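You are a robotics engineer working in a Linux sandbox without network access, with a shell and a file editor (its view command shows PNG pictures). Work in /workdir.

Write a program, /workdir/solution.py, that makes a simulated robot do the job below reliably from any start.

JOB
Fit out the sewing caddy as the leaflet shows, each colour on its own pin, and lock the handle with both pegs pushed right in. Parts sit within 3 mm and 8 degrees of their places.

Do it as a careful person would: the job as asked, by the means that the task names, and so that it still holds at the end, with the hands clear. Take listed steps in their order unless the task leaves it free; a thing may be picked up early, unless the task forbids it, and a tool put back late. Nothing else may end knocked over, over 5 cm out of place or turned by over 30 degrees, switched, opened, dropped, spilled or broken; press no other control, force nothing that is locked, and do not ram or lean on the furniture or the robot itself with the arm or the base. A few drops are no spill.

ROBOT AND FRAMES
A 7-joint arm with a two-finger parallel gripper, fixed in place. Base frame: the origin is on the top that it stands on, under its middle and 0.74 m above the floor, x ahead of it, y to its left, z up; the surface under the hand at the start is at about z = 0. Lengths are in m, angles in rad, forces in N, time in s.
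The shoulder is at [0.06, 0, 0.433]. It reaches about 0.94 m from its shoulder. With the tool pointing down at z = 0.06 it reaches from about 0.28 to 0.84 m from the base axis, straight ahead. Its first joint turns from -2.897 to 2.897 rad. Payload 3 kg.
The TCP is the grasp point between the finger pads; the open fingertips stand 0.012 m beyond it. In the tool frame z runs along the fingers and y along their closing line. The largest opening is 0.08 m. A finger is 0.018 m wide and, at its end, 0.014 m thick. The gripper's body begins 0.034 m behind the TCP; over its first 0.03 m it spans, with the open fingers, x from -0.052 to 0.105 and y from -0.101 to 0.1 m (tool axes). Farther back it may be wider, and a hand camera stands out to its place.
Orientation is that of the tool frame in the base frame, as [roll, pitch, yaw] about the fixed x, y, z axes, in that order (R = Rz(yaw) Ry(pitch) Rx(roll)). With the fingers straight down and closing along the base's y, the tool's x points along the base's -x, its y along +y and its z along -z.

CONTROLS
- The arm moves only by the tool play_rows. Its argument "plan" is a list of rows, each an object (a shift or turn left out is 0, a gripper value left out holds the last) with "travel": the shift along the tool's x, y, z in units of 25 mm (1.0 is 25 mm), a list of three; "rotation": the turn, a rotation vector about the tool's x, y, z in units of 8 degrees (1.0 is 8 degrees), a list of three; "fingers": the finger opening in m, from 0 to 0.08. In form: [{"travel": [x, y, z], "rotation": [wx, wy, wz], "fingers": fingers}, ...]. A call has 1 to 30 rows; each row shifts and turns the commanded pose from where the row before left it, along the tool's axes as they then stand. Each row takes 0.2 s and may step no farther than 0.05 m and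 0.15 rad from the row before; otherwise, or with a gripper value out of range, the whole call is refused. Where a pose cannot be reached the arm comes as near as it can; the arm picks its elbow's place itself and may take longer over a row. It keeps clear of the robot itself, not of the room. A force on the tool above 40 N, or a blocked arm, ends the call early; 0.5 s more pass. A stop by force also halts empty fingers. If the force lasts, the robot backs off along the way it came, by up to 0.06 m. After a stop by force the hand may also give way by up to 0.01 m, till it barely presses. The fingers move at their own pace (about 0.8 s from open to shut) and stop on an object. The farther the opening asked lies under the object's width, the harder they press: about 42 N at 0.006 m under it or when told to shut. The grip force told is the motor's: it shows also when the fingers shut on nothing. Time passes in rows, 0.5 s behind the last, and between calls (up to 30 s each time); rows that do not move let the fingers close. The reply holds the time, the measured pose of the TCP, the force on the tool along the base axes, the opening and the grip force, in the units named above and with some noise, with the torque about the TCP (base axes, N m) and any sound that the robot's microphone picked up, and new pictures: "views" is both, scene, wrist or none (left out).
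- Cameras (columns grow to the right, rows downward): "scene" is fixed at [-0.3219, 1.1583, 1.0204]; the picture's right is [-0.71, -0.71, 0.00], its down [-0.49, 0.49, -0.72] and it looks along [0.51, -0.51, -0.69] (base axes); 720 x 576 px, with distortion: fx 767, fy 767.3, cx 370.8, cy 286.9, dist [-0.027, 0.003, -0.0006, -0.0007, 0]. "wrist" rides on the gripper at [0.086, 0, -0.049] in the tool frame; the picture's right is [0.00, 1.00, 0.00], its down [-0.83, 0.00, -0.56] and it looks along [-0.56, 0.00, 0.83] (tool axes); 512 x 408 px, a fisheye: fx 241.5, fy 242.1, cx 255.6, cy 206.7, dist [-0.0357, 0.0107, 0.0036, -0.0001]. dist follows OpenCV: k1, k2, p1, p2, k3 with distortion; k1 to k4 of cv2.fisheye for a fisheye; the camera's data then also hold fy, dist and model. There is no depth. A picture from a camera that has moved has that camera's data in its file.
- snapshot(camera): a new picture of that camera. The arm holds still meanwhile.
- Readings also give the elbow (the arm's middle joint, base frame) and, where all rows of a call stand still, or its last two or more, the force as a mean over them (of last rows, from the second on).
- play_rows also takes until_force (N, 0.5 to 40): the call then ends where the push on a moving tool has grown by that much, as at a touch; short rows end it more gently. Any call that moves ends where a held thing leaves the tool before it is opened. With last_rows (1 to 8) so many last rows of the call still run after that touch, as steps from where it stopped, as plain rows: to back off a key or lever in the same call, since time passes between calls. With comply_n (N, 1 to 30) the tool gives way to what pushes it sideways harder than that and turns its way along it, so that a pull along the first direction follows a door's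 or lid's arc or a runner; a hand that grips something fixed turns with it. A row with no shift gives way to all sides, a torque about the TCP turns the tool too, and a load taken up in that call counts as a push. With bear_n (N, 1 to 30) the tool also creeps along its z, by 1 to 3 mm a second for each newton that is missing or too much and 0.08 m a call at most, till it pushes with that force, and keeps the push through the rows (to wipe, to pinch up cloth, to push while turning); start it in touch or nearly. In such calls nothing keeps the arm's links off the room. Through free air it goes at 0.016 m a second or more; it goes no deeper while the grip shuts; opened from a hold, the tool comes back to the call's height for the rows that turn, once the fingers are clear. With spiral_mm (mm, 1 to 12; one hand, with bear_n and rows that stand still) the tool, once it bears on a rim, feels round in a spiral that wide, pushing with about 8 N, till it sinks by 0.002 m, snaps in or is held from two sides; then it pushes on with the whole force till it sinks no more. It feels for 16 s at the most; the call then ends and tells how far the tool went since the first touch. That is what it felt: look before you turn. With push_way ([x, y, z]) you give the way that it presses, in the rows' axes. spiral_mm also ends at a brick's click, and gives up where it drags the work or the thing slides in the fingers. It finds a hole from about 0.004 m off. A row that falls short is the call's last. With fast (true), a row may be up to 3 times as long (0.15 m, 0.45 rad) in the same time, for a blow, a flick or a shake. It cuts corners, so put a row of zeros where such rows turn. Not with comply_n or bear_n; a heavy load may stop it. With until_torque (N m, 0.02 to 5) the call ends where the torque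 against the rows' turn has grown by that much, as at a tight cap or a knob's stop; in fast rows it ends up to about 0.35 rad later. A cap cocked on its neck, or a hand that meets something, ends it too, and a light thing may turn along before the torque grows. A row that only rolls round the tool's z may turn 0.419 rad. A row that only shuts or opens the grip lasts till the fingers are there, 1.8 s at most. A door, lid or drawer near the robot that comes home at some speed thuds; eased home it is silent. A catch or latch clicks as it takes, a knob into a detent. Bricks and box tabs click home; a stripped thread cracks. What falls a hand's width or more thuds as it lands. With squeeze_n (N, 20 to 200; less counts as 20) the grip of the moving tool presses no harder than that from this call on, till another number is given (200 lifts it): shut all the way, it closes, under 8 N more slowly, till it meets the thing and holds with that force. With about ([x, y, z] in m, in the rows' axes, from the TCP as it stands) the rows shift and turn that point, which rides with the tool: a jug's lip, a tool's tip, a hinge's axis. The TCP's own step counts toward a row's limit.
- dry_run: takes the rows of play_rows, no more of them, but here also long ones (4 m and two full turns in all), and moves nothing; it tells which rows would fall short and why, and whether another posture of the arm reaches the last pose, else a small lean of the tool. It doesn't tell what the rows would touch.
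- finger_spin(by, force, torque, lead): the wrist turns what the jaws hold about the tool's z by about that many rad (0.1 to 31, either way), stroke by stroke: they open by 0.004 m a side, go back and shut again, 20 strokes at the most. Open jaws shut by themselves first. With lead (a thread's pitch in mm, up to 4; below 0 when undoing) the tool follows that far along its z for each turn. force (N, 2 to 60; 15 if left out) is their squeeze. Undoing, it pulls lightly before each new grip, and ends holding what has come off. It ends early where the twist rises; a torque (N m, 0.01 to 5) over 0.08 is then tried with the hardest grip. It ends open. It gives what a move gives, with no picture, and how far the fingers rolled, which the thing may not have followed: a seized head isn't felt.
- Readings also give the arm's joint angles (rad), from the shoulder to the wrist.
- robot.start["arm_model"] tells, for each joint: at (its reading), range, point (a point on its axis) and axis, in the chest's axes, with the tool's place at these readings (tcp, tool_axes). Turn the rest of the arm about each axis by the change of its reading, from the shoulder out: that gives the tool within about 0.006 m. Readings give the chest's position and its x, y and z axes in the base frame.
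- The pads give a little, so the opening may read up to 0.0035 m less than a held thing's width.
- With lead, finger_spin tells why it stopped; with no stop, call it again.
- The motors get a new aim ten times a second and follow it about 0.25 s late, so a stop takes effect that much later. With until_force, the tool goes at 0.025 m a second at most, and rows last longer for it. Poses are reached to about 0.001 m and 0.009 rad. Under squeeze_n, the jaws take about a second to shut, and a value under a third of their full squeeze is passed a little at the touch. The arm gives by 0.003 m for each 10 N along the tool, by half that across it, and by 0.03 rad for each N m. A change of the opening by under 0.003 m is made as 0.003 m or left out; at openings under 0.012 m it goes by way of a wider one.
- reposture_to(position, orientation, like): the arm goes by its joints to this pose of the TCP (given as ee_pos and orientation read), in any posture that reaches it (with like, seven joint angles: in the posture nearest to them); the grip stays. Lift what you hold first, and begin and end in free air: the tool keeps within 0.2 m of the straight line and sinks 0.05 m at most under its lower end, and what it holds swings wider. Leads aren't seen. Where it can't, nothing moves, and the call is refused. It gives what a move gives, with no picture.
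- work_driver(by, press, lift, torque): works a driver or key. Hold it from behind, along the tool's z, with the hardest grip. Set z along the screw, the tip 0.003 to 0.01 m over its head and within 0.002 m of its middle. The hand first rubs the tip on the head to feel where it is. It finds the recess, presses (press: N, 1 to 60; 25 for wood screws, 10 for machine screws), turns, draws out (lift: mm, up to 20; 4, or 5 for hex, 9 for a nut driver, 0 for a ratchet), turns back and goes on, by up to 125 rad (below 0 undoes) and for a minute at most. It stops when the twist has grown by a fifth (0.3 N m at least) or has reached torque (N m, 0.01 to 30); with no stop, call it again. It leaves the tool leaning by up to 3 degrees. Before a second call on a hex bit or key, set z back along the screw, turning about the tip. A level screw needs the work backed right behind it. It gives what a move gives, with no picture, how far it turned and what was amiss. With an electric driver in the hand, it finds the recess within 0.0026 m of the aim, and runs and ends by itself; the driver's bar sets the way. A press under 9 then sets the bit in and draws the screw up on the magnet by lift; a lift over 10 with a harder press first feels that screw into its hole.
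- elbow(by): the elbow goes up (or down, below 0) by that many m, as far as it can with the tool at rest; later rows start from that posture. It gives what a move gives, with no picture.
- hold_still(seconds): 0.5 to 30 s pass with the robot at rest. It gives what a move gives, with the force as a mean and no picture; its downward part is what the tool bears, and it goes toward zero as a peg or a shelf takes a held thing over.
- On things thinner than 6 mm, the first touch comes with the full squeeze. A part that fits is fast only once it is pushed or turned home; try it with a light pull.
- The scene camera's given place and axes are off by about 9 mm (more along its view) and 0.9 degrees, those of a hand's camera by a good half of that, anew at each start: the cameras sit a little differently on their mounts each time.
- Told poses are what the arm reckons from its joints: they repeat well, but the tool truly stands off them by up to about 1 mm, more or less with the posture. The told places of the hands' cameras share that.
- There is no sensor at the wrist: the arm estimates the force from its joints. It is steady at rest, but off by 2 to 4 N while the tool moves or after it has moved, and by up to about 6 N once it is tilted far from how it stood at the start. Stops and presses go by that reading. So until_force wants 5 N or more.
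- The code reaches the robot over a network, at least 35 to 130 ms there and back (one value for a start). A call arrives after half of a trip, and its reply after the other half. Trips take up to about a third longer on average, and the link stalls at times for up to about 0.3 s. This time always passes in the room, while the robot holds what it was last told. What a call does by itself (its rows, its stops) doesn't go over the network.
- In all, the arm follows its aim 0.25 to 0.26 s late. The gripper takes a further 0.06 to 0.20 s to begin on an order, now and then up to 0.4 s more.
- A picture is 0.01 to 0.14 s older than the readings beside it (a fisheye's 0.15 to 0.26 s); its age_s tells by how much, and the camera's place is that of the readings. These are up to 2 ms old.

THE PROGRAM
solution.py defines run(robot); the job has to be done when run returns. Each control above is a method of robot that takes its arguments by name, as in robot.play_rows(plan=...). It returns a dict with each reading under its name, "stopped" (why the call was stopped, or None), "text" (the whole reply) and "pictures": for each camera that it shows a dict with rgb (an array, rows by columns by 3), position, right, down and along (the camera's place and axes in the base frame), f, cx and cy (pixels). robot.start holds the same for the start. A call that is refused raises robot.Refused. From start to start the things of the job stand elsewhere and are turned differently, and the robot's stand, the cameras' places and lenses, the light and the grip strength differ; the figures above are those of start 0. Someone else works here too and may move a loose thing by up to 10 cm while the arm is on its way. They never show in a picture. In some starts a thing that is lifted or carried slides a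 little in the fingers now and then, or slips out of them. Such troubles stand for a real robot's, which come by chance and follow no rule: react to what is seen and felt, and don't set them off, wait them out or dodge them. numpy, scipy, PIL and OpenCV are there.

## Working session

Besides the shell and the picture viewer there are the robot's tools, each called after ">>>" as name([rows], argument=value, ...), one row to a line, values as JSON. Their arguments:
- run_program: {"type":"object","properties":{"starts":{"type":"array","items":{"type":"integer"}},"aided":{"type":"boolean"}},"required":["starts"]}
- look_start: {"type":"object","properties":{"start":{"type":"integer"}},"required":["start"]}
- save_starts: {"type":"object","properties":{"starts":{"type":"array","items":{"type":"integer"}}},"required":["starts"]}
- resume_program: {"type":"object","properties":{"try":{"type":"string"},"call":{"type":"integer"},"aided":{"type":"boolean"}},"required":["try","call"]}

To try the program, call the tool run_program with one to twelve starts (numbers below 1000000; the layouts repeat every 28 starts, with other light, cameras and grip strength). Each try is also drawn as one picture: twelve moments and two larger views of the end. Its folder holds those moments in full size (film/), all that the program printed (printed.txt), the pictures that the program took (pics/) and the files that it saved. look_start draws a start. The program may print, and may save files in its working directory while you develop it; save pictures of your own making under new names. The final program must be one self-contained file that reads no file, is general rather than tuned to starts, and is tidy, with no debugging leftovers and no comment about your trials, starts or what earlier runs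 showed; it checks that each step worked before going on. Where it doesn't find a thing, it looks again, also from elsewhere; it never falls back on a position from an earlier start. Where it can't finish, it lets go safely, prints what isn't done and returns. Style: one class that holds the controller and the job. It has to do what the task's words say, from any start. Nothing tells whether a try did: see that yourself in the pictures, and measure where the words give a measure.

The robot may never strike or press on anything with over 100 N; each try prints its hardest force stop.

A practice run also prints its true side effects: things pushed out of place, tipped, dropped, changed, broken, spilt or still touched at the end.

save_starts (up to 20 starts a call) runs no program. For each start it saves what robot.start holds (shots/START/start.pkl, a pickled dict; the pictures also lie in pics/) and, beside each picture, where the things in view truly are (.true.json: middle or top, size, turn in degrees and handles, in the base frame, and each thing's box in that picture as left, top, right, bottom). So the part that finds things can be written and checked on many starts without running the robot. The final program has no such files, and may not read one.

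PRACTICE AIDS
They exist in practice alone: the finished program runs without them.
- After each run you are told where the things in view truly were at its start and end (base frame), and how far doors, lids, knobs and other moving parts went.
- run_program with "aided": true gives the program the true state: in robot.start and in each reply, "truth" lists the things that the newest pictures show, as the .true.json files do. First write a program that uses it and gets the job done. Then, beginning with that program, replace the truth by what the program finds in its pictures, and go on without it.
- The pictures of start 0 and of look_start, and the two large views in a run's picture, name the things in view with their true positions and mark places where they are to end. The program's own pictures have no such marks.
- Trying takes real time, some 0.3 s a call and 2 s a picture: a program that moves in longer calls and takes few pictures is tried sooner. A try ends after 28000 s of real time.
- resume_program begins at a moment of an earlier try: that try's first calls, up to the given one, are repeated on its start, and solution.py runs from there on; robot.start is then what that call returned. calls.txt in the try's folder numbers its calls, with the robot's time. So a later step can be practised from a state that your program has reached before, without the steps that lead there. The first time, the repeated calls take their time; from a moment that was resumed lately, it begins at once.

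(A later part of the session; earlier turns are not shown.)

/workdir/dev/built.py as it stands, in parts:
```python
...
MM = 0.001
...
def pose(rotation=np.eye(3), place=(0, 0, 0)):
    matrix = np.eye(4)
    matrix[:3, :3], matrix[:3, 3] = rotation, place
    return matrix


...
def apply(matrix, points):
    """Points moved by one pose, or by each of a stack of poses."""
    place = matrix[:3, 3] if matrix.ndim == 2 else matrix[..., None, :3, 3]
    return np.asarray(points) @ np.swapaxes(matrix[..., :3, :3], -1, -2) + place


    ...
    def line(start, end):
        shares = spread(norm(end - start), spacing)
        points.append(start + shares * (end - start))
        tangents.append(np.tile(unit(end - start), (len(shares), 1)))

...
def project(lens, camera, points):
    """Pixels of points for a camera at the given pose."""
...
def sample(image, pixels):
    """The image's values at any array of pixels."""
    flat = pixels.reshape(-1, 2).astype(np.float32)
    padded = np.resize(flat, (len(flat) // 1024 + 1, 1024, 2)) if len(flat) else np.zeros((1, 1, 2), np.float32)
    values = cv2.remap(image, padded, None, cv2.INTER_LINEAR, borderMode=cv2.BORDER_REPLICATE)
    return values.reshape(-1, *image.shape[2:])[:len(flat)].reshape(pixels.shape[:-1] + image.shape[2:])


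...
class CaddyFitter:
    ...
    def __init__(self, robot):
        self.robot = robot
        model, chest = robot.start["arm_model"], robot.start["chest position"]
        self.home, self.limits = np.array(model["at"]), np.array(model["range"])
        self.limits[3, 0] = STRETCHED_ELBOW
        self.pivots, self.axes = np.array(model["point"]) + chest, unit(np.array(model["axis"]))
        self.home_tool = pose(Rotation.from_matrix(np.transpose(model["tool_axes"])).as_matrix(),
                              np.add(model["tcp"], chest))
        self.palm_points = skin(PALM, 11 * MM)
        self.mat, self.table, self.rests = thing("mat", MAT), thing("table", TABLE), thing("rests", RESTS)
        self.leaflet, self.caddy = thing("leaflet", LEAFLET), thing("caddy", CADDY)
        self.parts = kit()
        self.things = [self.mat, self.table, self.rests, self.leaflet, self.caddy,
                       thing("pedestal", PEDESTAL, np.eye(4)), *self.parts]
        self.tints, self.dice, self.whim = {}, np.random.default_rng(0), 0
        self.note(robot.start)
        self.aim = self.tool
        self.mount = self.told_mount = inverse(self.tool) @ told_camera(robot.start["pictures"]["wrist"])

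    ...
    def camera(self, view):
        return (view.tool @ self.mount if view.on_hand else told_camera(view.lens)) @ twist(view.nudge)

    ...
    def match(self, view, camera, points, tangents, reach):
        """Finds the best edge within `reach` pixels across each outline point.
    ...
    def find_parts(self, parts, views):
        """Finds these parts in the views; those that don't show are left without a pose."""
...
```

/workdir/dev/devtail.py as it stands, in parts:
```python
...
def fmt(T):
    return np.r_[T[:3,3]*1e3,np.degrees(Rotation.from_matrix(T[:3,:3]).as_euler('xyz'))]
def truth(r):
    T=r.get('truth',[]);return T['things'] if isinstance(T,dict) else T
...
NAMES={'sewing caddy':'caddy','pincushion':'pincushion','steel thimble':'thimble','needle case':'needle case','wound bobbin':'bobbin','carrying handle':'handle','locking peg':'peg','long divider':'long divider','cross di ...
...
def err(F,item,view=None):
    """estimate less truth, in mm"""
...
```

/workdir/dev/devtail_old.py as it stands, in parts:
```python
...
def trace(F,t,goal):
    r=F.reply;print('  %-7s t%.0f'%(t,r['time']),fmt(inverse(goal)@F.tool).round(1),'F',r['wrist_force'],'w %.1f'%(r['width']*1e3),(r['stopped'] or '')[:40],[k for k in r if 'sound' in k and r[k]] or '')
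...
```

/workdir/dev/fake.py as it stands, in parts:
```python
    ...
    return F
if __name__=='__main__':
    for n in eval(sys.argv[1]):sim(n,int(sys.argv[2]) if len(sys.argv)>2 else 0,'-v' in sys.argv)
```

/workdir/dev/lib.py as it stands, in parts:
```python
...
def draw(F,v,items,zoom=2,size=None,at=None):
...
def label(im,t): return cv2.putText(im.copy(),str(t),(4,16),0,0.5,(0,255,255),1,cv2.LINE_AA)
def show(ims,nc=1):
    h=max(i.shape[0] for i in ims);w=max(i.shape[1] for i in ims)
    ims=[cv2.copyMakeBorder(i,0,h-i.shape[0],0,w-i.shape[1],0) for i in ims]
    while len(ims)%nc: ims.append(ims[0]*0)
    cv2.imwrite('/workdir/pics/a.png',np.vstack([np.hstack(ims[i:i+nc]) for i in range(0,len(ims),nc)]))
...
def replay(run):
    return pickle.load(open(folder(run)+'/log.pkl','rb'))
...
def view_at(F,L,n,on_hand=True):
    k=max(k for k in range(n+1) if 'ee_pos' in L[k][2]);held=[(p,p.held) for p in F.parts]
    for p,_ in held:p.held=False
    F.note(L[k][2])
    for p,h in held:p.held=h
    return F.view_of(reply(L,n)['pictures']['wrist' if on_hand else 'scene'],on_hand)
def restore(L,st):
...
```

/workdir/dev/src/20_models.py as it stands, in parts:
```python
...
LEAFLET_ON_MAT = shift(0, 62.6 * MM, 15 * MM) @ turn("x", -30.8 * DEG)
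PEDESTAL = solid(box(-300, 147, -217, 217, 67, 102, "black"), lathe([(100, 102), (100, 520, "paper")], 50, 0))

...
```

>>> run_program(starts=[59,64,65,69,74,75,76], aided=true)

```text
start 59: the program ran to its end; ended at 191 s after 89 calls; force stops 0; side effects: none; picture: runs/024_start59/film.png
truly, at the start (base frame, m): sewing caddy middle [0.278, 0.5, 0.042], turned -90.0 degrees; long divider middle [0.433, 0.5, 0.027], turned -90.0 degrees; cross divider middle [0.373, 0.775, 0.027], turned 0.0 degrees; cross divider middle [0.373, 0.715, 0.027], turned 0.0 degrees; red cotton reel middle [0.338, 0.248, 0.035], turned -179.0 degrees; orange cotton reel middle [0.093, 0.266, 0.026], turned 37.0 degrees; yellow cotton reel middle [0.439, 0.21, 0.035], turned -28.0 degrees; green cotton reel middle [0.285, 0.312, 0.035], turned 175.0 degrees; blue cotton reel middle [0.288, 0.225, 0.035], turned -90.0 degrees; purple cotton reel middle [0.433, 0.332, 0.035], turned -35.0 degrees; wound bobbin middle [0.385, 0.175, 0.015], turned 65.0 degrees; pincushion middle [0.213, 0.185, 0.038], turned -90.0 degrees; needle case middle [0.336, 0.199, 0.046], turned -55.0 degrees; steel thimble middle [0.337, 0.141, 0.021], turned 171.0 degrees; carrying handle middle [0.328, 0.838, 0.072], turned 0.0 degrees; locking peg middle [0.108, 0.732, 0.009], turned -17.0 degrees
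truly, at the end (base frame, m): sewing caddy middle [0.278, 0.5, 0.042], turned -90.0 degrees; long divider middle [0.433, 0.5, 0.027], turned -90.0 degrees; cross divider middle [0.373, 0.775, 0.027], turned 0.0 degrees; cross divider middle [0.373, 0.715, 0.027], turned 0.0 degrees; red cotton reel middle [0.338, 0.248, 0.035], turned -179.0 degrees; orange cotton reel middle [0.093, 0.266, 0.026], turned 37.0 degrees; yellow cotton reel middle [0.439, 0.21, 0.035], turned -28.0 degrees; green cotton reel middle [0.285, 0.312, 0.035], turned 175.0 degrees; blue cotton reel middle [0.288, 0.225, 0.035], turned -90.0 degrees; purple cotton reel middle [0.433, 0.332, 0.035], turned -35.0 degrees; wound bobbin middle [0.385, 0.175, 0.015], turned 65.0 degrees; pincushion middle [0.213, 0.185, 0.038], turned -90.0 degrees; needle case middle [0.336, 0.199, 0.046], turned -55.0 degrees; steel thimble middle [0.337, 0.141, 0.021], turned 171.0 degrees; carrying handle middle [0.328, 0.838, 0.072], turned 0.0 degrees; locking peg middle [0.108, 0.732, 0.009], turned -17.0 degrees

start 64: the program ran to its end; ended at 296 s after 145 calls; force stops 0; side effects: none; picture: runs/024_start64/film.png
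truly, at the start (base frame, m): sewing caddy middle [0.5, -0.228, 0.042], turned 180.0 degrees; long divider middle [0.5, -0.383, 0.027], turned 180.0 degrees; cross divider middle [0.775, -0.323, 0.027], turned -90.0 degrees; cross divider middle [0.715, -0.323, 0.027], turned -90.0 degrees; red cotton reel middle [0.107, -0.256, 0.015], turned 89.0 degrees; orange cotton reel middle [0.307, -0.176, 0.035], turned 9.0 degrees; yellow cotton reel middle [0.247, -0.356, 0.035], turned -84.0 degrees; green cotton reel middle [0.304, -0.335, 0.035], turned 153.0 degrees; blue cotton reel middle [0.239, -0.269, 0.035], turned -99.0 degrees; purple cotton reel middle [0.29, -0.388, 0.035], turned 180.0 degrees; wound bobbin middle [0.184, -0.259, 0.015], turned -165.0 degrees; pincushion middle [0.185, -0.163, 0.038], turned 180.0 degrees; needle case middle [0.165, -0.33, 0.046], turned -27.0 degrees; steel thimble middle [0.169, -0.22, 0.021], turned 4.0 degrees; carrying handle middle [0.838, -0.278, 0.072], turned -90.0 degrees; locking peg middle [0.737, -0.113, 0.018], turned 17.0 degrees
truly, at the end (base frame, m): sewing caddy middle [0.5, -0.228, 0.042], turned 180.0 degrees; long divider middle [0.5, -0.383, 0.027], turned 180.0 degrees; cross divider middle [0.775, -0.323, 0.027], turned -90.0 degrees; cross divider middle [0.715, -0.323, 0.027], turned -90.0 degrees; red cotton reel middle [0.107, -0.256, 0.015], turned 89.0 degrees; orange cotton reel middle [0.307, -0.176, 0.035], turned 9.0 degrees; yellow cotton reel middle [0.247, -0.356, 0.035], turned -84.0 degrees; green cotton reel middle [0.304, -0.335, 0.035], turned 153.0 degrees; blue cotton reel middle [0.239, -0.269, 0.035], turned -99.0 degrees; purple cotton reel middle [0.29, -0.388,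 0.035], turned 180.0 degrees; wound bobbin middle [0.184, -0.259, 0.015], turned -165.0 degrees; pincushion middle [0.185, -0.163, 0.038], turned 180.0 degrees; needle case middle [0.165, -0.33, 0.046], turned -27.0 degrees; steel thimble middle [0.169, -0.22, 0.021], turned 4.0 degrees; carrying handle middle [0.838, -0.278, 0.072], turned -90.0 degrees; locking peg middle [0.737, -0.113, 0.018], turned 17.0 degrees

start 65: the program ran to its end; ended at 193 s after 89 calls; force stops 0; side effects: none; picture: runs/024_start65/film.png
truly, at the start (base frame, m): sewing caddy middle [0.278, 0.5, 0.042], turned -90.0 degrees; long divider middle [0.433, 0.5, 0.027], turned -90.0 degrees; cross divider middle [0.373, 0.775, 0.027], turned 0.0 degrees; cross divider middle [0.373, 0.715, 0.027], turned 0.0 degrees; red cotton reel middle [0.29, 0.147, 0.035], turned -164.0 degrees; orange cotton reel middle [0.051, 0.383, 0.026], turned 115.0 degrees; yellow cotton reel middle [0.438, 0.225, 0.035], turned -90.0 degrees; green cotton reel middle [0.273, 0.29, 0.035], turned 159.0 degrees; blue cotton reel middle [0.315, 0.219, 0.035], turned -23.0 degrees; purple cotton reel middle [0.45, 0.335, 0.035], turned -6.0 degrees; wound bobbin middle [0.263, 0.201, 0.015], turned 149.0 degrees; pincushion middle [0.213, 0.185, 0.038], turned -90.0 degrees; needle case middle [0.394, 0.165, 0.046], turned -7.0 degrees; steel thimble middle [0.342, 0.172, 0.021], turned 19.0 degrees; carrying handle middle [0.328, 0.838, 0.072], turned 0.0 degrees; locking peg middle [0.214, 0.721, 0.026], turned 90.0 degrees
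truly, at the end (base frame, m): sewing caddy middle [0.278, 0.5, 0.042], turned -90.0 degrees; long divider middle [0.433, 0.5, 0.027], turned -90.0 degrees; cross divider middle [0.373, 0.775, 0.027], turned 0.0 degrees; cross divider middle [0.373, 0.715, 0.027], turned 0.0 degrees; red cotton reel middle [0.29, 0.147, 0.035], turned -164.0 degrees; orange cotton reel middle [0.051, 0.383, 0.026], turned 115.0 degrees; yellow cotton reel middle [0.438, 0.225, 0.035], turned -90.0 degrees; green cotton reel middle [0.273, 0.29, 0.035], turned 159.0 degrees; blue cotton reel middle [0.315, 0.219, 0.035], turned -23.0 degrees; purple cotton reel middle [0.45, 0.335, 0.035], turned -6.0 degrees; wound bobbin middle [0.263, 0.201, 0.015], turned 149.0 degrees; pincushion middle [0.213, 0.185, 0.038], turned -90.0 degrees; needle case middle [0.394, 0.165, 0.046], turned -7.0 degrees; steel thimble middle [0.342, 0.172, 0.021], turned 19.0 degrees; carrying handle middle [0.328, 0.838, 0.072], turned 0.0 degrees; locking peg middle [0.214, 0.721, 0.026], turned 90.0 degrees

start 69: the program ran to its end; ended at 198 s after 89 calls; force stops 0; side effects: none; picture: runs/024_start69/film.png
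truly, at the start (base frame, m): sewing caddy middle [0.278, 0.498, 0.042], turned -89.0 degrees; long divider middle [0.433, 0.5, 0.027], turned -89.0 degrees; cross divider middle [0.37, 0.774, 0.027], turned 1.0 degrees; cross divider middle [0.371, 0.714, 0.027], turned 1.0 degrees; red cotton reel middle [0.345, 0.226, 0.035], turned 39.0 degrees; orange cotton reel middle [0.385, 0.312, 0.035], turned -129.0 degrees; yellow cotton reel middle [0.41, 0.223, 0.035], turned 172.0 degrees; green cotton reel middle [0.045, 0.409, 0.026], turned 180.0 degrees; blue cotton reel middle [0.291, 0.223, 0.035], turned -89.0 degrees; purple cotton reel middle [0.44, 0.29, 0.035], turned -89.0 degrees; wound bobbin middle [0.297, 0.159, 0.015], turned -89.0 degrees; pincushion middle [0.217, 0.183, 0.038], turned -89.0 degrees; needle case middle [0.403, 0.172, 0.046], turned -29.0 degrees; steel thimble middle [0.339, 0.173, 0.021], turned -92.0 degrees; carrying handle middle [0.324, 0.837, 0.072], turned 1.0 degrees; locking peg middle [0.211, 0.719, 0.026], turned 91.0 degrees
truly, at the end (base frame, m): sewing caddy middle [0.278, 0.498, 0.042], turned -89.0 degrees; long divider middle [0.433, 0.5, 0.027], turned -89.0 degrees; cross divider middle [0.37, 0.774, 0.027], turned 1.0 degrees; cross divider middle [0.371, 0.714, 0.027], turned 1.0 degrees; red cotton reel middle [0.345, 0.226, 0.035], turned 39.0 degrees; orange cotton reel middle [0.385, 0.312, 0.035], turned -129.0 degrees; yellow cotton reel middle [0.41, 0.223, 0.035], turned 172.0 degrees; green cotton reel middle [0.045, 0.409, 0.026], turned 180.0 degrees; blue cotton reel middle [0.291, 0.223, 0.035], turned -89.0 degrees; purple cotton reel middle [0.44, 0.29, 0.035], turned -89.0 degrees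; pincushion middle [0.217, 0.183, 0.038], turned -89.0 degrees; needle case middle [0.403, 0.172, 0.046], turned -29.0 degrees; steel thimble middle [0.339, 0.173, 0.021], turned -92.0 degrees; carrying handle middle [0.324, 0.837, 0.072], turned 1.0 degrees; locking peg middle [0.211, 0.719, 0.026], turned 91.0 degrees; caddy board middle [0.418, 0.5, 0.012], turned -89.0 degrees

start 74: the program ran to its end; ended at 202 s after 88 calls; force stops 0; side effects: none; picture: runs/024_start74/film.png
truly, at the start (base frame, m): sewing caddy middle [0.542, -0.188, 0.038], turned -81.0 degrees; long divider middle [0.5, -0.383, 0.027], turned 180.0 degrees; cross divider middle [0.775, -0.323, 0.027], turned -90.0 degrees; cross divider middle [0.715, -0.323, 0.027], turned -90.0 degrees; red cotton reel middle [0.225, -0.313, 0.035], turned 180.0 degrees; orange cotton reel middle [0.277, -0.119, 0.035], turned -51.0 degrees; yellow cotton reel middle [0.21, -0.401, 0.035], turned -119.0 degrees; green cotton reel middle [0.329, -0.271, 0.035], turned -26.0 degrees; blue cotton reel middle [0.225, -0.238, 0.035], turned 180.0 degrees; purple cotton reel middle [0.287, -0.201, 0.035], turned -78.0 degrees; wound bobbin middle [0.143, -0.225, 0.015], turned 98.0 degrees; pincushion middle [0.185, -0.163, 0.038], turned 180.0 degrees; needle case middle [0.16, -0.378, 0.046], turned 180.0 degrees; steel thimble middle [0.159, -0.331, 0.021], turned -165.0 degrees; carrying handle middle [0.838, -0.278, 0.072], turned -90.0 degrees; locking peg middle [0.721, -0.164, 0.026], turned 0.0 degrees
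truly, at the end (base frame, m): sewing caddy middle [0.542, -0.188, 0.038], turned -81.0 degrees; long divider middle [0.5, -0.383, 0.027], turned 180.0 degrees; cross divider middle [0.775, -0.323, 0.027], turned -90.0 degrees; cross divider middle [0.715, -0.323, 0.027], turned -90.0 degrees; red cotton reel middle [0.225, -0.313, 0.035], turned 180.0 degrees; orange cotton reel middle [0.277, -0.119, 0.035], turned -51.0 degrees; yellow cotton reel middle [0.21, -0.401, 0.035], turned -119.0 degrees; green cotton reel middle [0.329, -0.271, 0.035], turned -26.0 degrees; blue cotton reel middle [0.225, -0.238, 0.035], turned 180.0 degrees; purple cotton reel middle [0.287, -0.201, 0.035], turned -78.0 degrees; wound bobbin middle [0.143, -0.225, 0.015], turned 98.0 degrees; pincushion middle [0.185, -0.163, 0.038], turned 180.0 degrees; needle case middle [0.16, -0.378, 0.046], turned 180.0 degrees; steel thimble middle [0.159, -0.331, 0.021], turned -165.0 degrees; carrying handle middle [0.838, -0.278, 0.072], turned -90.0 degrees; locking peg middle [0.721, -0.164, 0.026], turned 0.0 degrees

start 75: the program ran to its end; ended at 195 s after 88 calls; force stops 0; side effects: none; picture: runs/024_start75/film.png
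truly, at the start (base frame, m): sewing caddy middle [0.299, 0.512, 0.042], turned 82.0 degrees; long divider middle [0.433, 0.5, 0.027], turned -90.0 degrees; cross divider middle [0.373, 0.775, 0.027], turned 0.0 degrees; cross divider middle [0.373, 0.715, 0.027], turned 0.0 degrees; red cotton reel middle [0.359, 0.252, 0.035], turned -133.0 degrees; orange cotton reel middle [0.24, 0.316, 0.035], turned -106.0 degrees; yellow cotton reel middle [0.412, 0.241, 0.035], turned -161.0 degrees; green cotton reel middle [0.372, 0.31, 0.035], turned -84.0 degrees; blue cotton reel middle [0.288, 0.225, 0.035], turned -90.0 degrees; purple cotton reel middle [0.448, 0.343, 0.035], turned 6.0 degrees; wound bobbin middle [0.267, 0.149, 0.015], turned 114.0 degrees; pincushion middle [0.213, 0.185, 0.038], turned -90.0 degrees; needle case middle [0.341, 0.179, 0.046], turned -97.0 degrees; steel thimble middle [0.362, 0.117, 0.01], turned -180.0 degrees; carrying handle middle [0.328, 0.838, 0.072], turned 0.0 degrees; locking peg middle [0.159, 0.733, 0.013], turned -172.0 degrees
truly, at the end (base frame, m): sewing caddy middle [0.299, 0.512, 0.042], turned 82.0 degrees; long divider middle [0.433, 0.5, 0.027], turned -90.0 degrees; cross divider middle [0.373, 0.775, 0.027], turned 0.0 degrees; cross divider middle [0.373, 0.715, 0.027], turned 0.0 degrees; red cotton reel middle [0.359, 0.252, 0.035], turned -133.0 degrees; orange cotton reel middle [0.24, 0.316, 0.035], turned -106.0 degrees; yellow cotton reel middle [0.412, 0.241, 0.035], turned -161.0 degrees; green cotton reel middle [0.372, 0.31, 0.035], turned -84.0 degrees; blue cotton reel middle [0.288, 0.225, 0.035], turned -90.0 degrees; purple cotton reel middle [0.448, 0.343, 0.035], turned 6.0 degrees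; pincushion middle [0.213, 0.185, 0.038], turned -90.0 degrees; needle case middle [0.341, 0.179, 0.046], turned -97.0 degrees; steel thimble middle [0.362, 0.117, 0.01], turned -180.0 degrees; carrying handle middle [0.328, 0.838, 0.072], turned 0.0 degrees; locking peg middle [0.159, 0.733, 0.013], turned -172.0 degrees; locking peg middle [0.136, 0.335, 0.009], turned -137.0 degrees

start 76: the program ran to its end; ended at 259 s after 129 calls; force stops 0; side effects: none; picture: runs/024_start76/film.png
truly, at the start (base frame, m): sewing caddy middle [0.5, -0.228, 0.042], turned 180.0 degrees; long divider middle [0.5, -0.383, 0.027], turned 180.0 degrees; cross divider middle [0.775, -0.323, 0.027], turned -90.0 degrees; cross divider middle [0.715, -0.323, 0.027], turned -90.0 degrees; red cotton reel middle [0.157, -0.324, 0.035], turned -24.0 degrees; orange cotton reel middle [0.39, -0.007, 0.026], turned -22.0 degrees; yellow cotton reel middle [0.225, -0.388, 0.035], turned 180.0 degrees; green cotton reel middle [0.355, -0.074, 0.026], turned -161.0 degrees; blue cotton reel middle [0.185, -0.221, 0.035], turned 75.0 degrees; purple cotton reel middle [0.264, -0.225, 0.035], turned 135.0 degrees; wound bobbin middle [0.148, -0.271, 0.015], turned 66.0 degrees; pincushion middle [0.185, -0.163, 0.038], turned 180.0 degrees; needle case middle [0.16, -0.378, 0.046], turned 180.0 degrees; steel thimble middle [0.071, -0.224, 0.01], turned 74.0 degrees; carrying handle middle [0.838, -0.278, 0.072], turned -90.0 degrees; locking peg middle [0.775, -0.064, 0.009], turned 179.0 degrees
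truly, at the end (base frame, m): sewing caddy middle [0.5, -0.228, 0.042], turned 180.0 degrees; long divider middle [0.5, -0.383, 0.027], turned 180.0 degrees; cross divider middle [0.775, -0.323, 0.027], turned -90.0 degrees; cross divider middle [0.715, -0.323, 0.027], turned -90.0 degrees; red cotton reel middle [0.157, -0.324, 0.035], turned -24.0 degrees; orange cotton reel middle [0.39, -0.007, 0.026], turned -22.0 degrees; yellow cotton reel middle [0.225, -0.388, 0.035], turned 180.0 degrees; green cotton reel middle [0.355, -0.074, 0.026], turned -161.0 degrees; blue cotton reel middle [0.185, -0.221, 0.035], turned 75.0 degrees; purple cotton reel middle [0.264, -0.225, 0.035], turned 135.0 degrees; wound bobbin middle [0.148, -0.271, 0.015], turned 66.0 degrees; pincushion middle [0.185, -0.163, 0.038], turned 180.0 degrees; needle case middle [0.16, -0.378, 0.046], turned 180.0 degrees; steel thimble middle [0.071, -0.224, 0.01], turned 74.0 degrees; carrying handle middle [0.838, -0.278, 0.072], turned -90.0 degrees; locking peg middle [0.775, -0.064, 0.009], turned 179.0 degrees
```

```bash
cd /workdir/dev; cat > t46.py <<'EOF'
"""summary of detection errors in traces: t46.py RUNPREFIX"""
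import sys,glob,re,numpy as np
for f in sorted(glob.glob(f'/workdir/runs/{sys.argv[1]}_*/trace.txt')):
    out=[];n=int(f.split('start')[1].split('/')[0])
    for l in open(f):
        l=l.rstrip()
        if l.startswith('=='):break
        m=re.match(r'      (\D+) (\d\.\d\d) (.*)',l)
        if m:
            e=re.match(r'err\[(.*)\] tilt (\d+)/(\d+)',m[3])
            if e:
                v=np.array(e[1].split(),float);a,b=int(e[2]),int(e[3]);flip='reel' in m[1] or 'bobbin' in m[1]
                if 'peg' not in m[1] and np.abs(v).max()<1.6 and float(m[2])>.35 and (abs(a-b)<4 or flip and abs(180-a-b)<4) and not searching:continue
                out.append('%s %s %s t%d/%d'%(m[1],m[2],v.round().astype(int) if np.abs(v).max()<100 else '-',a,b))
            else:out.append(l.strip())
        elif 'found' in l:searching=bool(out) and any('found' in o for o in out);out.append(l.split()[1] and 'found '+l.split()[1]) if not searching else out.append('>'+l.split()[1])
        elif 'caddy' in l or 'FAIL' in l or 'Error' in l or '#' in l and 'search' not in l:out.append(re.sub(r'\s+',' ',l.strip())[:70])
    print(n,'(%d)'%(n%28),' | '.join(out))
EOF
python t46.py 024
```

```text
59 (3) caddy err[ 0. -0.2 -0.1] tilt 0/0 dyaw -0.2 s0 | found s1 | thimble 0.36 [ 0 -3 -2] t21/0 | peg 0.37 - t91/1 | peg 0.25 [-1  0 -1] t90/1 | >s3 | thimble 0.47 [ 0  0 -1] t0/0 | >s5 | needle case 0.50 [0 0 0] t0/0 | >s7 | peg 0.53 - t92/1 | >s9 | peg 0.49 [-1  0  0] t92/1 | END #89 t191 cpu 109
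64 (8) caddy err[-0.7 0.9 -0.3] tilt 0/0 dyaw 0.1 s0 | found s1 | handle 0.52 [ 0  0 -2] t1/0 | peg 0.37 - t92/9 | peg 0.34 [-1  1 -1] t92/9 | >s3 | red reel 0.00 none | >s4 | red reel 0.33 [ 0  3 -1] t91/90 | >s6 | thimble 0.42 [0 0 0] t0/0 | >s8 | needle case 0.46 [0 0 0] t0/0 | >s10 | peg 0.50 - t93/9 | >s12 | peg 0.48 [-1  1  0] t93/9 | END #145 t296 cpu 140
65 (9) caddy err[-0.1 0.5 0.5] tilt 0/0 dyaw 0.2 s0 | found s1 | peg 0.40 - t92/4 | peg 0.37 [-1  0  0] t94/4 | >s3 | thimble 0.48 [0 0 0] t0/0 | >s5 | needle case 0.47 [0 0 0] t0/0 | >s7 | peg 0.55 - t92/4 | >s9 | peg 0.55 [-1  0  1] t92/4 | END #89 t193 cpu 107
69 (13) caddy err[-0.7 1.4 -0.1] tilt 0/0 dyaw -0.4 s0 | found s1 | long divider 0.52 [0 2 0] t1/0 | cross divider 0.59 [-1  2  0] t0/0 | cross divider 0.58 [-1  2  0] t1/0 | needle case 0.34 [ 0  1 -1] t0/0 | peg 0.40 - t93/4 | peg 0.38 [-1  0  1] t95/4 | >s3 | thimble 0.53 [ 0  1 -1] t0/0 | >s5 | needle case 0.44 [0 1 0] t0/0 | >s7 | peg 0.53 - t92/4 | >s9 | peg 0.51 [-1  1 -1] t92/4 | END #89 t198 cpu 108
74 (18) caddy err[0.4 0.3 0.3] tilt 2/2 dyaw -0.3 s0 | found s1 | needle case 0.32 [ 0 -1  0] t0/0 | peg 0.43 - t91/4 | peg 0.39 [1 1 1] t95/4 | >s3 | thimble 0.49 [0 0 0] t0/0 | >s5 | needle case 0.42 [0 0 0] t0/0 | >s7 | peg 0.57 - t92/4 | >s9 | peg 0.58 [1 1 0] t92/4 | END #88 t202 cpu 101
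75 (19) caddy err[ 0.1 -0.6 -0.1] tilt 0/0 dyaw 0.1 s0 | found s1 | thimble 0.32 [ 0 -1 -2] t88/92 | peg 0.37 - t92/18 | peg 0.28 [ 0  0 -1] t98/18 | >s3 | thimble 0.45 [ 0 -1 -1] t90/92 | >s5 | needle case 0.51 [0 0 0] t0/0 | >s7 | peg 0.49 - t91/18 | >s9 | peg 0.45 [0 0 0] t104/18 | END #88 t195 cpu 108
76 (20) caddy err[-0.8 -0.5 -0.6] tilt 0/0 dyaw -0.2 s0 | found s1 | cross divider 0.59 [ 0 -2 -1] t2/0 | cross divider 0.58 [ 0 -2 -1] t1/0 | thimble 0.28 [-2  1 -4] t98/92 | needle case 0.31 [-1  0 -1] t0/0 | handle 0.50 [ 0 -2 -2] t1/0 | peg 0.44 - t92/175 | peg 0.00 none | >s3 | thimble 0.38 [0 0 0] t90/92 | >s5 | needle case 0.42 [-1  0 -1] t0/0 | >s7 | bobbin 0.58 [-1  0 -1] t180/0 | >s9 | peg 0.57 - t92/175 | >s11 | peg 0.30 [ 1 -2 -2] t91/175 | END #129 t259 cpu 118
```

```bash
cd /workdir/dev; cat > t47.py <<'EOF'
from lib import *
ims=[]
for run,k in (('024_76',3),('024_64',3)):
    L,S=replay(run);F,V,it=restore(L,S[k]);p=it[0];at=apply(p.pose if p.pose is not None else p.last,p.shape.middle)
    print(run,len(V),at,[fmt(F.camera(v))[:3].round() for v in V])
    ims+=[draw(F,v,[p],2,350,at) for v in V]+[np.zeros((350,350,3),np.uint8)]*(4-len(V))
show(ims,4)
EOF
OMP_NUM_THREADS=1 python t47.py; grep -A8 "search peg" ../runs/024_start76/trace.txt | tail -5
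```

```text
024_76 4 [ 0.07 -0.22  0.01] [array([  13., -167.,  165.]), array([  15., -281.,  165.]), array([ 123., -283.,  163.]), array([ 131., -168.,  164.])]
024_64 4 [ 0.11 -0.26  0.01] [array([  50., -194.,  170.]), array([  47., -313.,  170.]), array([ 166., -319.,  168.]), array([ 172., -195.,  167.])]
      peg 0.57 err[-462.7  -94.1    7.4] tilt 92/175
  search peg #94 t202 s10
    found s11 cpu 13
      peg 0.30 err[ 1.3 -1.6 -1.6] tilt 91/175
END #129 t259 cpu 118
```

View /workdir/pics/a.png

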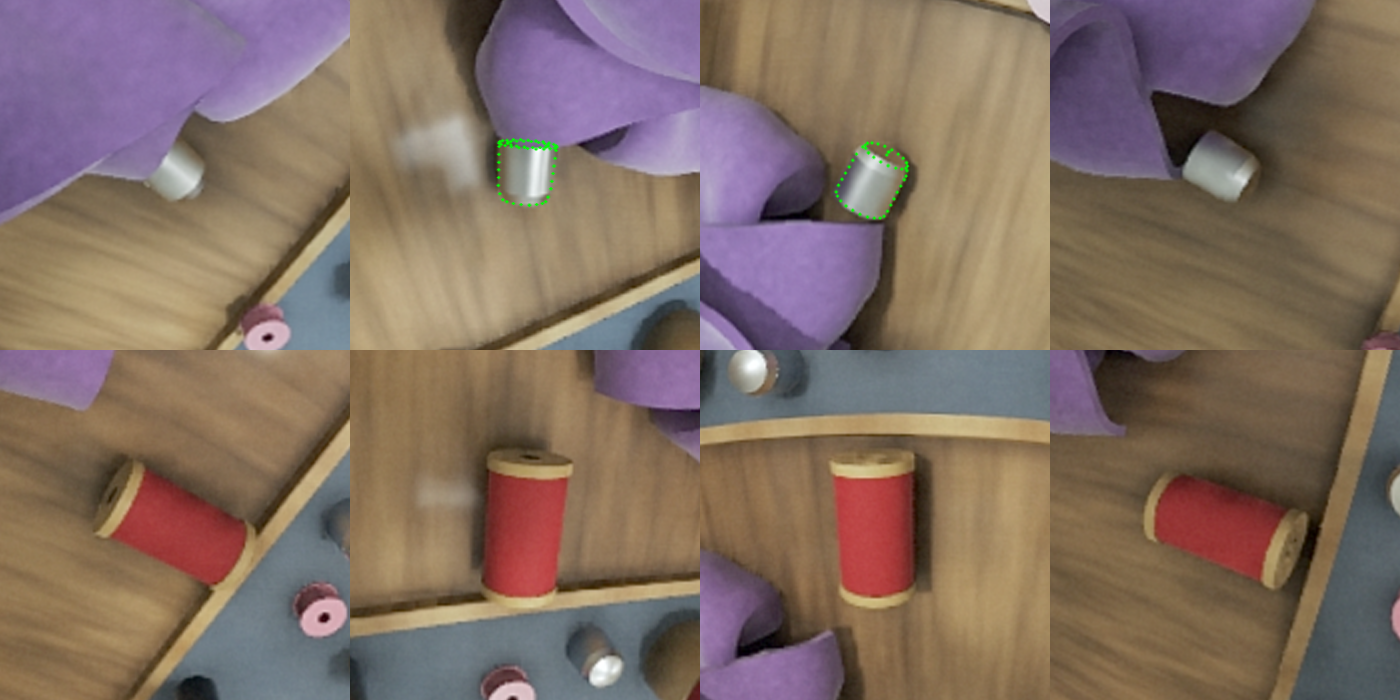

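```bash
cd /workdir/dev; cat > t48.py <<'EOF'
from lib import *
ims=[]
for run in ('024_76','024_64','024_59','024_74'):
    L,S=replay(run);F,V,it=restore(L,S[1]);v=view_at(F,L,0,False);ped=F.things[5];F.things=[ped]
    im=draw(F,v,[ped],2,(700,520),np.array([0.12,0,0.05]));ims.append(label(im,run))
    print(L[0][2]['chest position'],L[0][2]['arm_model']['point'][0])
show(ims,2)
EOF
OMP_NUM_THREADS=1 python t48.py
```

```text
[0.0, 0.0001, 0.433] [0.06, 0.0, 0.0]
[0.0001, 0.0, 0.433] [0.06, 0.0, 0.0]
[0.0001, 0.0, 0.4332] [0.06, 0.0, 0.0]
[0.0001, -0.0001, 0.433] [0.06, 0.0, 0.0]
```

View /workdir/pics/a.png

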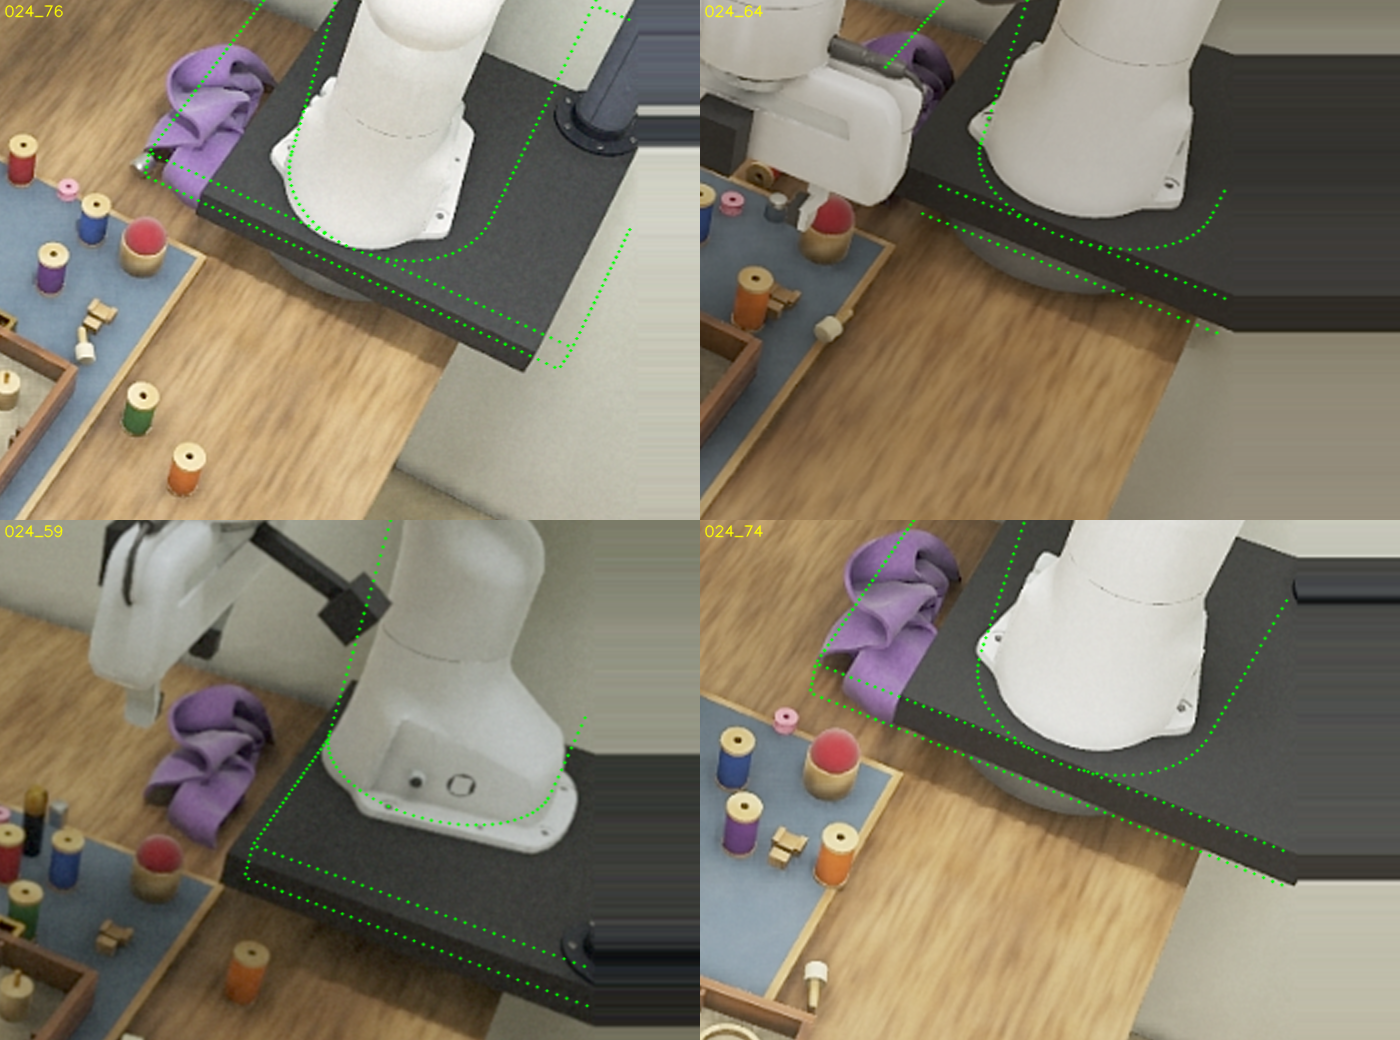

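```bash
cd /workdir/dev; cat > t49.py <<'EOF'
from lib import *
def ortho(F,V,frame,x0,x1,y0,y1,z,s=1.0):
    xs,ys=np.meshgrid(np.arange(x0,x1,s)*MM,np.arange(y1,y0,-s)*MM);P=apply(frame,np.dstack([xs,ys,0*xs+z*MM]).reshape(-1,3));A=[]
    for v in V:
        C=F.camera(v);uv=project(v.lens,C,P);im=sample(v.lens['rgb'],uv).astype(float)
        ok=(norm(uv-(v.lens['cx'],v.lens['cy']),axis=1)<240)&(uv[:,1]>2)&(uv[:,1]<290) if v.on_hand else np.ones(len(P),bool);im[~ok]=np.nan;A.append(im)
    im=np.nan_to_num(np.nanmean(A,0)).reshape(*xs.shape,3).astype(np.uint8)[:,:,::-1].copy()
    for x in range(-(-x0//50)*50,x1,50):cv2.line(im,(int((x-x0)/s),0),(int((x-x0)/s),8),(0,255,255));cv2.putText(im,str(x),(int((x-x0)/s)-12,20),0,.35,(0,255,255))
    for y in range(-(-y0//50)*50,y1,50):cv2.line(im,(0,int((y1-y)/s)),(8,int((y1-y)/s)),(0,255,255));cv2.putText(im,str(y),(10,int((y1-y)/s)+4),0,.35,(0,255,255))
    return im
if __name__=='__main__':
  import warnings;warnings.simplefilter('ignore');ims=[]
  for run,k in (('024_76',3),('024_75',3),('024_64',3)):
    L,S=replay(run);F,V,it=restore(L,S[1]);ims.append(label(ortho(F,V,F.mat.pose,250,680,-380,30,20),run))
  for run,k in (('024_76',3),('024_59',5),('024_64',3)):
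    L,S=replay(run);F,V,it=restore(L,S[1]);ims.append(label(ortho(F,V,np.eye(4),-160,270,-205,205 ,101) if run!='024_59' else ortho(F,V,np.eye(4),-160,270,-150,260,101),run))
  show(ims,3)
EOF
OMP_NUM_THREADS=1 python t49.py
```

```text
(no output)
```

View /workdir/pics/a.png

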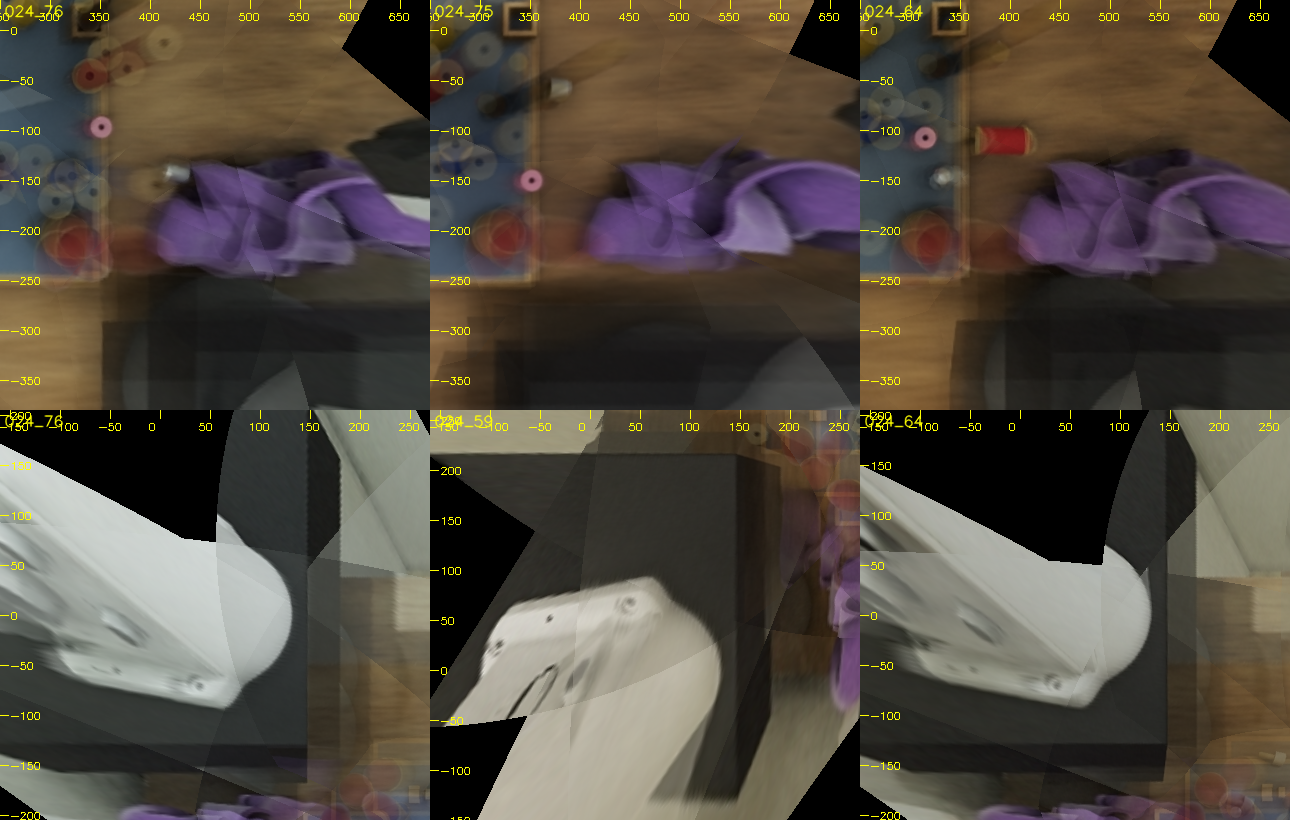

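```bash
cd /workdir/dev; sed -i 's/PEDESTAL = solid(box(-300, 147, -217, 217, 67, 102, "black")/PEDESTAL = solid(box(-300, 147, -130, 217, 67, 102, "black")/' src/20_models.py; cat > t50.py <<'EOF'
from lib import *
import collections
N=collections.Counter();ex={}
for run in ('024_76','024_75','024_64','024_59'):
    L,S=replay(run)
    for _,_,r in L:
        for t in truth(r):N[t['name']]+=1;ex[t['name']]=t
print(N)
for k in ex:
    if k not in NAMES:print(ex[k])
L,S=replay('024_64');F,V,it=restore(L,S[3]);p=it[0];t0=time.time();F.find_parts([p],V);print(p.score,[(f[0],f[2]) for f in p.fits],err(F,p),time.time()-t0)
L,S=replay('024_76');F,V,it=restore(L,S[3]);p=it[0];t0=time.time();F.find_parts([p],V);print(p.score,[(f[0],f[2]) for f in p.fits],err(F,p),p.pose[:3,2])
EOF
OMP_NUM_THREADS=1 python t50.py
```

```text
Counter({'cross divider': 910, 'sewing caddy': 455, 'long divider': 455, 'red cotton reel': 455, 'orange cotton reel': 455, 'yellow cotton reel': 455, 'green cotton reel': 455, 'blue cotton reel': 455, 'purple cotton reel': 455, 'wound bobbin': 455, 'pincushion': 455, 'needle case': 455, 'steel thimble': 455, 'carrying handle': 455, 'locking peg': 455})
0.22083604875346366 [(np.float64(0.22083604875346366), np.float64(0.2055662657207125)), (np.float64(0.16331311715728927), np.float64(0.10001283967867829)), (np.float64(0.15672931442453714), np.float64(0.0869652296517314)), (np.float64(0.22745604217115836), np.float64(0.05923204481269714)), (np.float64(0.11759465528985488), np.float64(0.05674556322268271))] err[-0.36 -6.71 -0.62] tilt 89/90 8.998010635375977
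0.3963962387223431 [(np.float64(0.3963962387223431), np.float64(0.5032110566431063)), (np.float64(0.03850724438206942), np.float64(0.24955578235748932)), (np.float64(0.11831869278009512), np.float64(0.15691905141405849)), (np.float64(0.00047047128274647844), np.float64(0.15440003287423643)), (np.float64(0.0), np.float64(0.15337981294575656))] err[-1.14  0.67 -1.69] tilt 98/92 [ 0.95 -0.27 -0.14]
```

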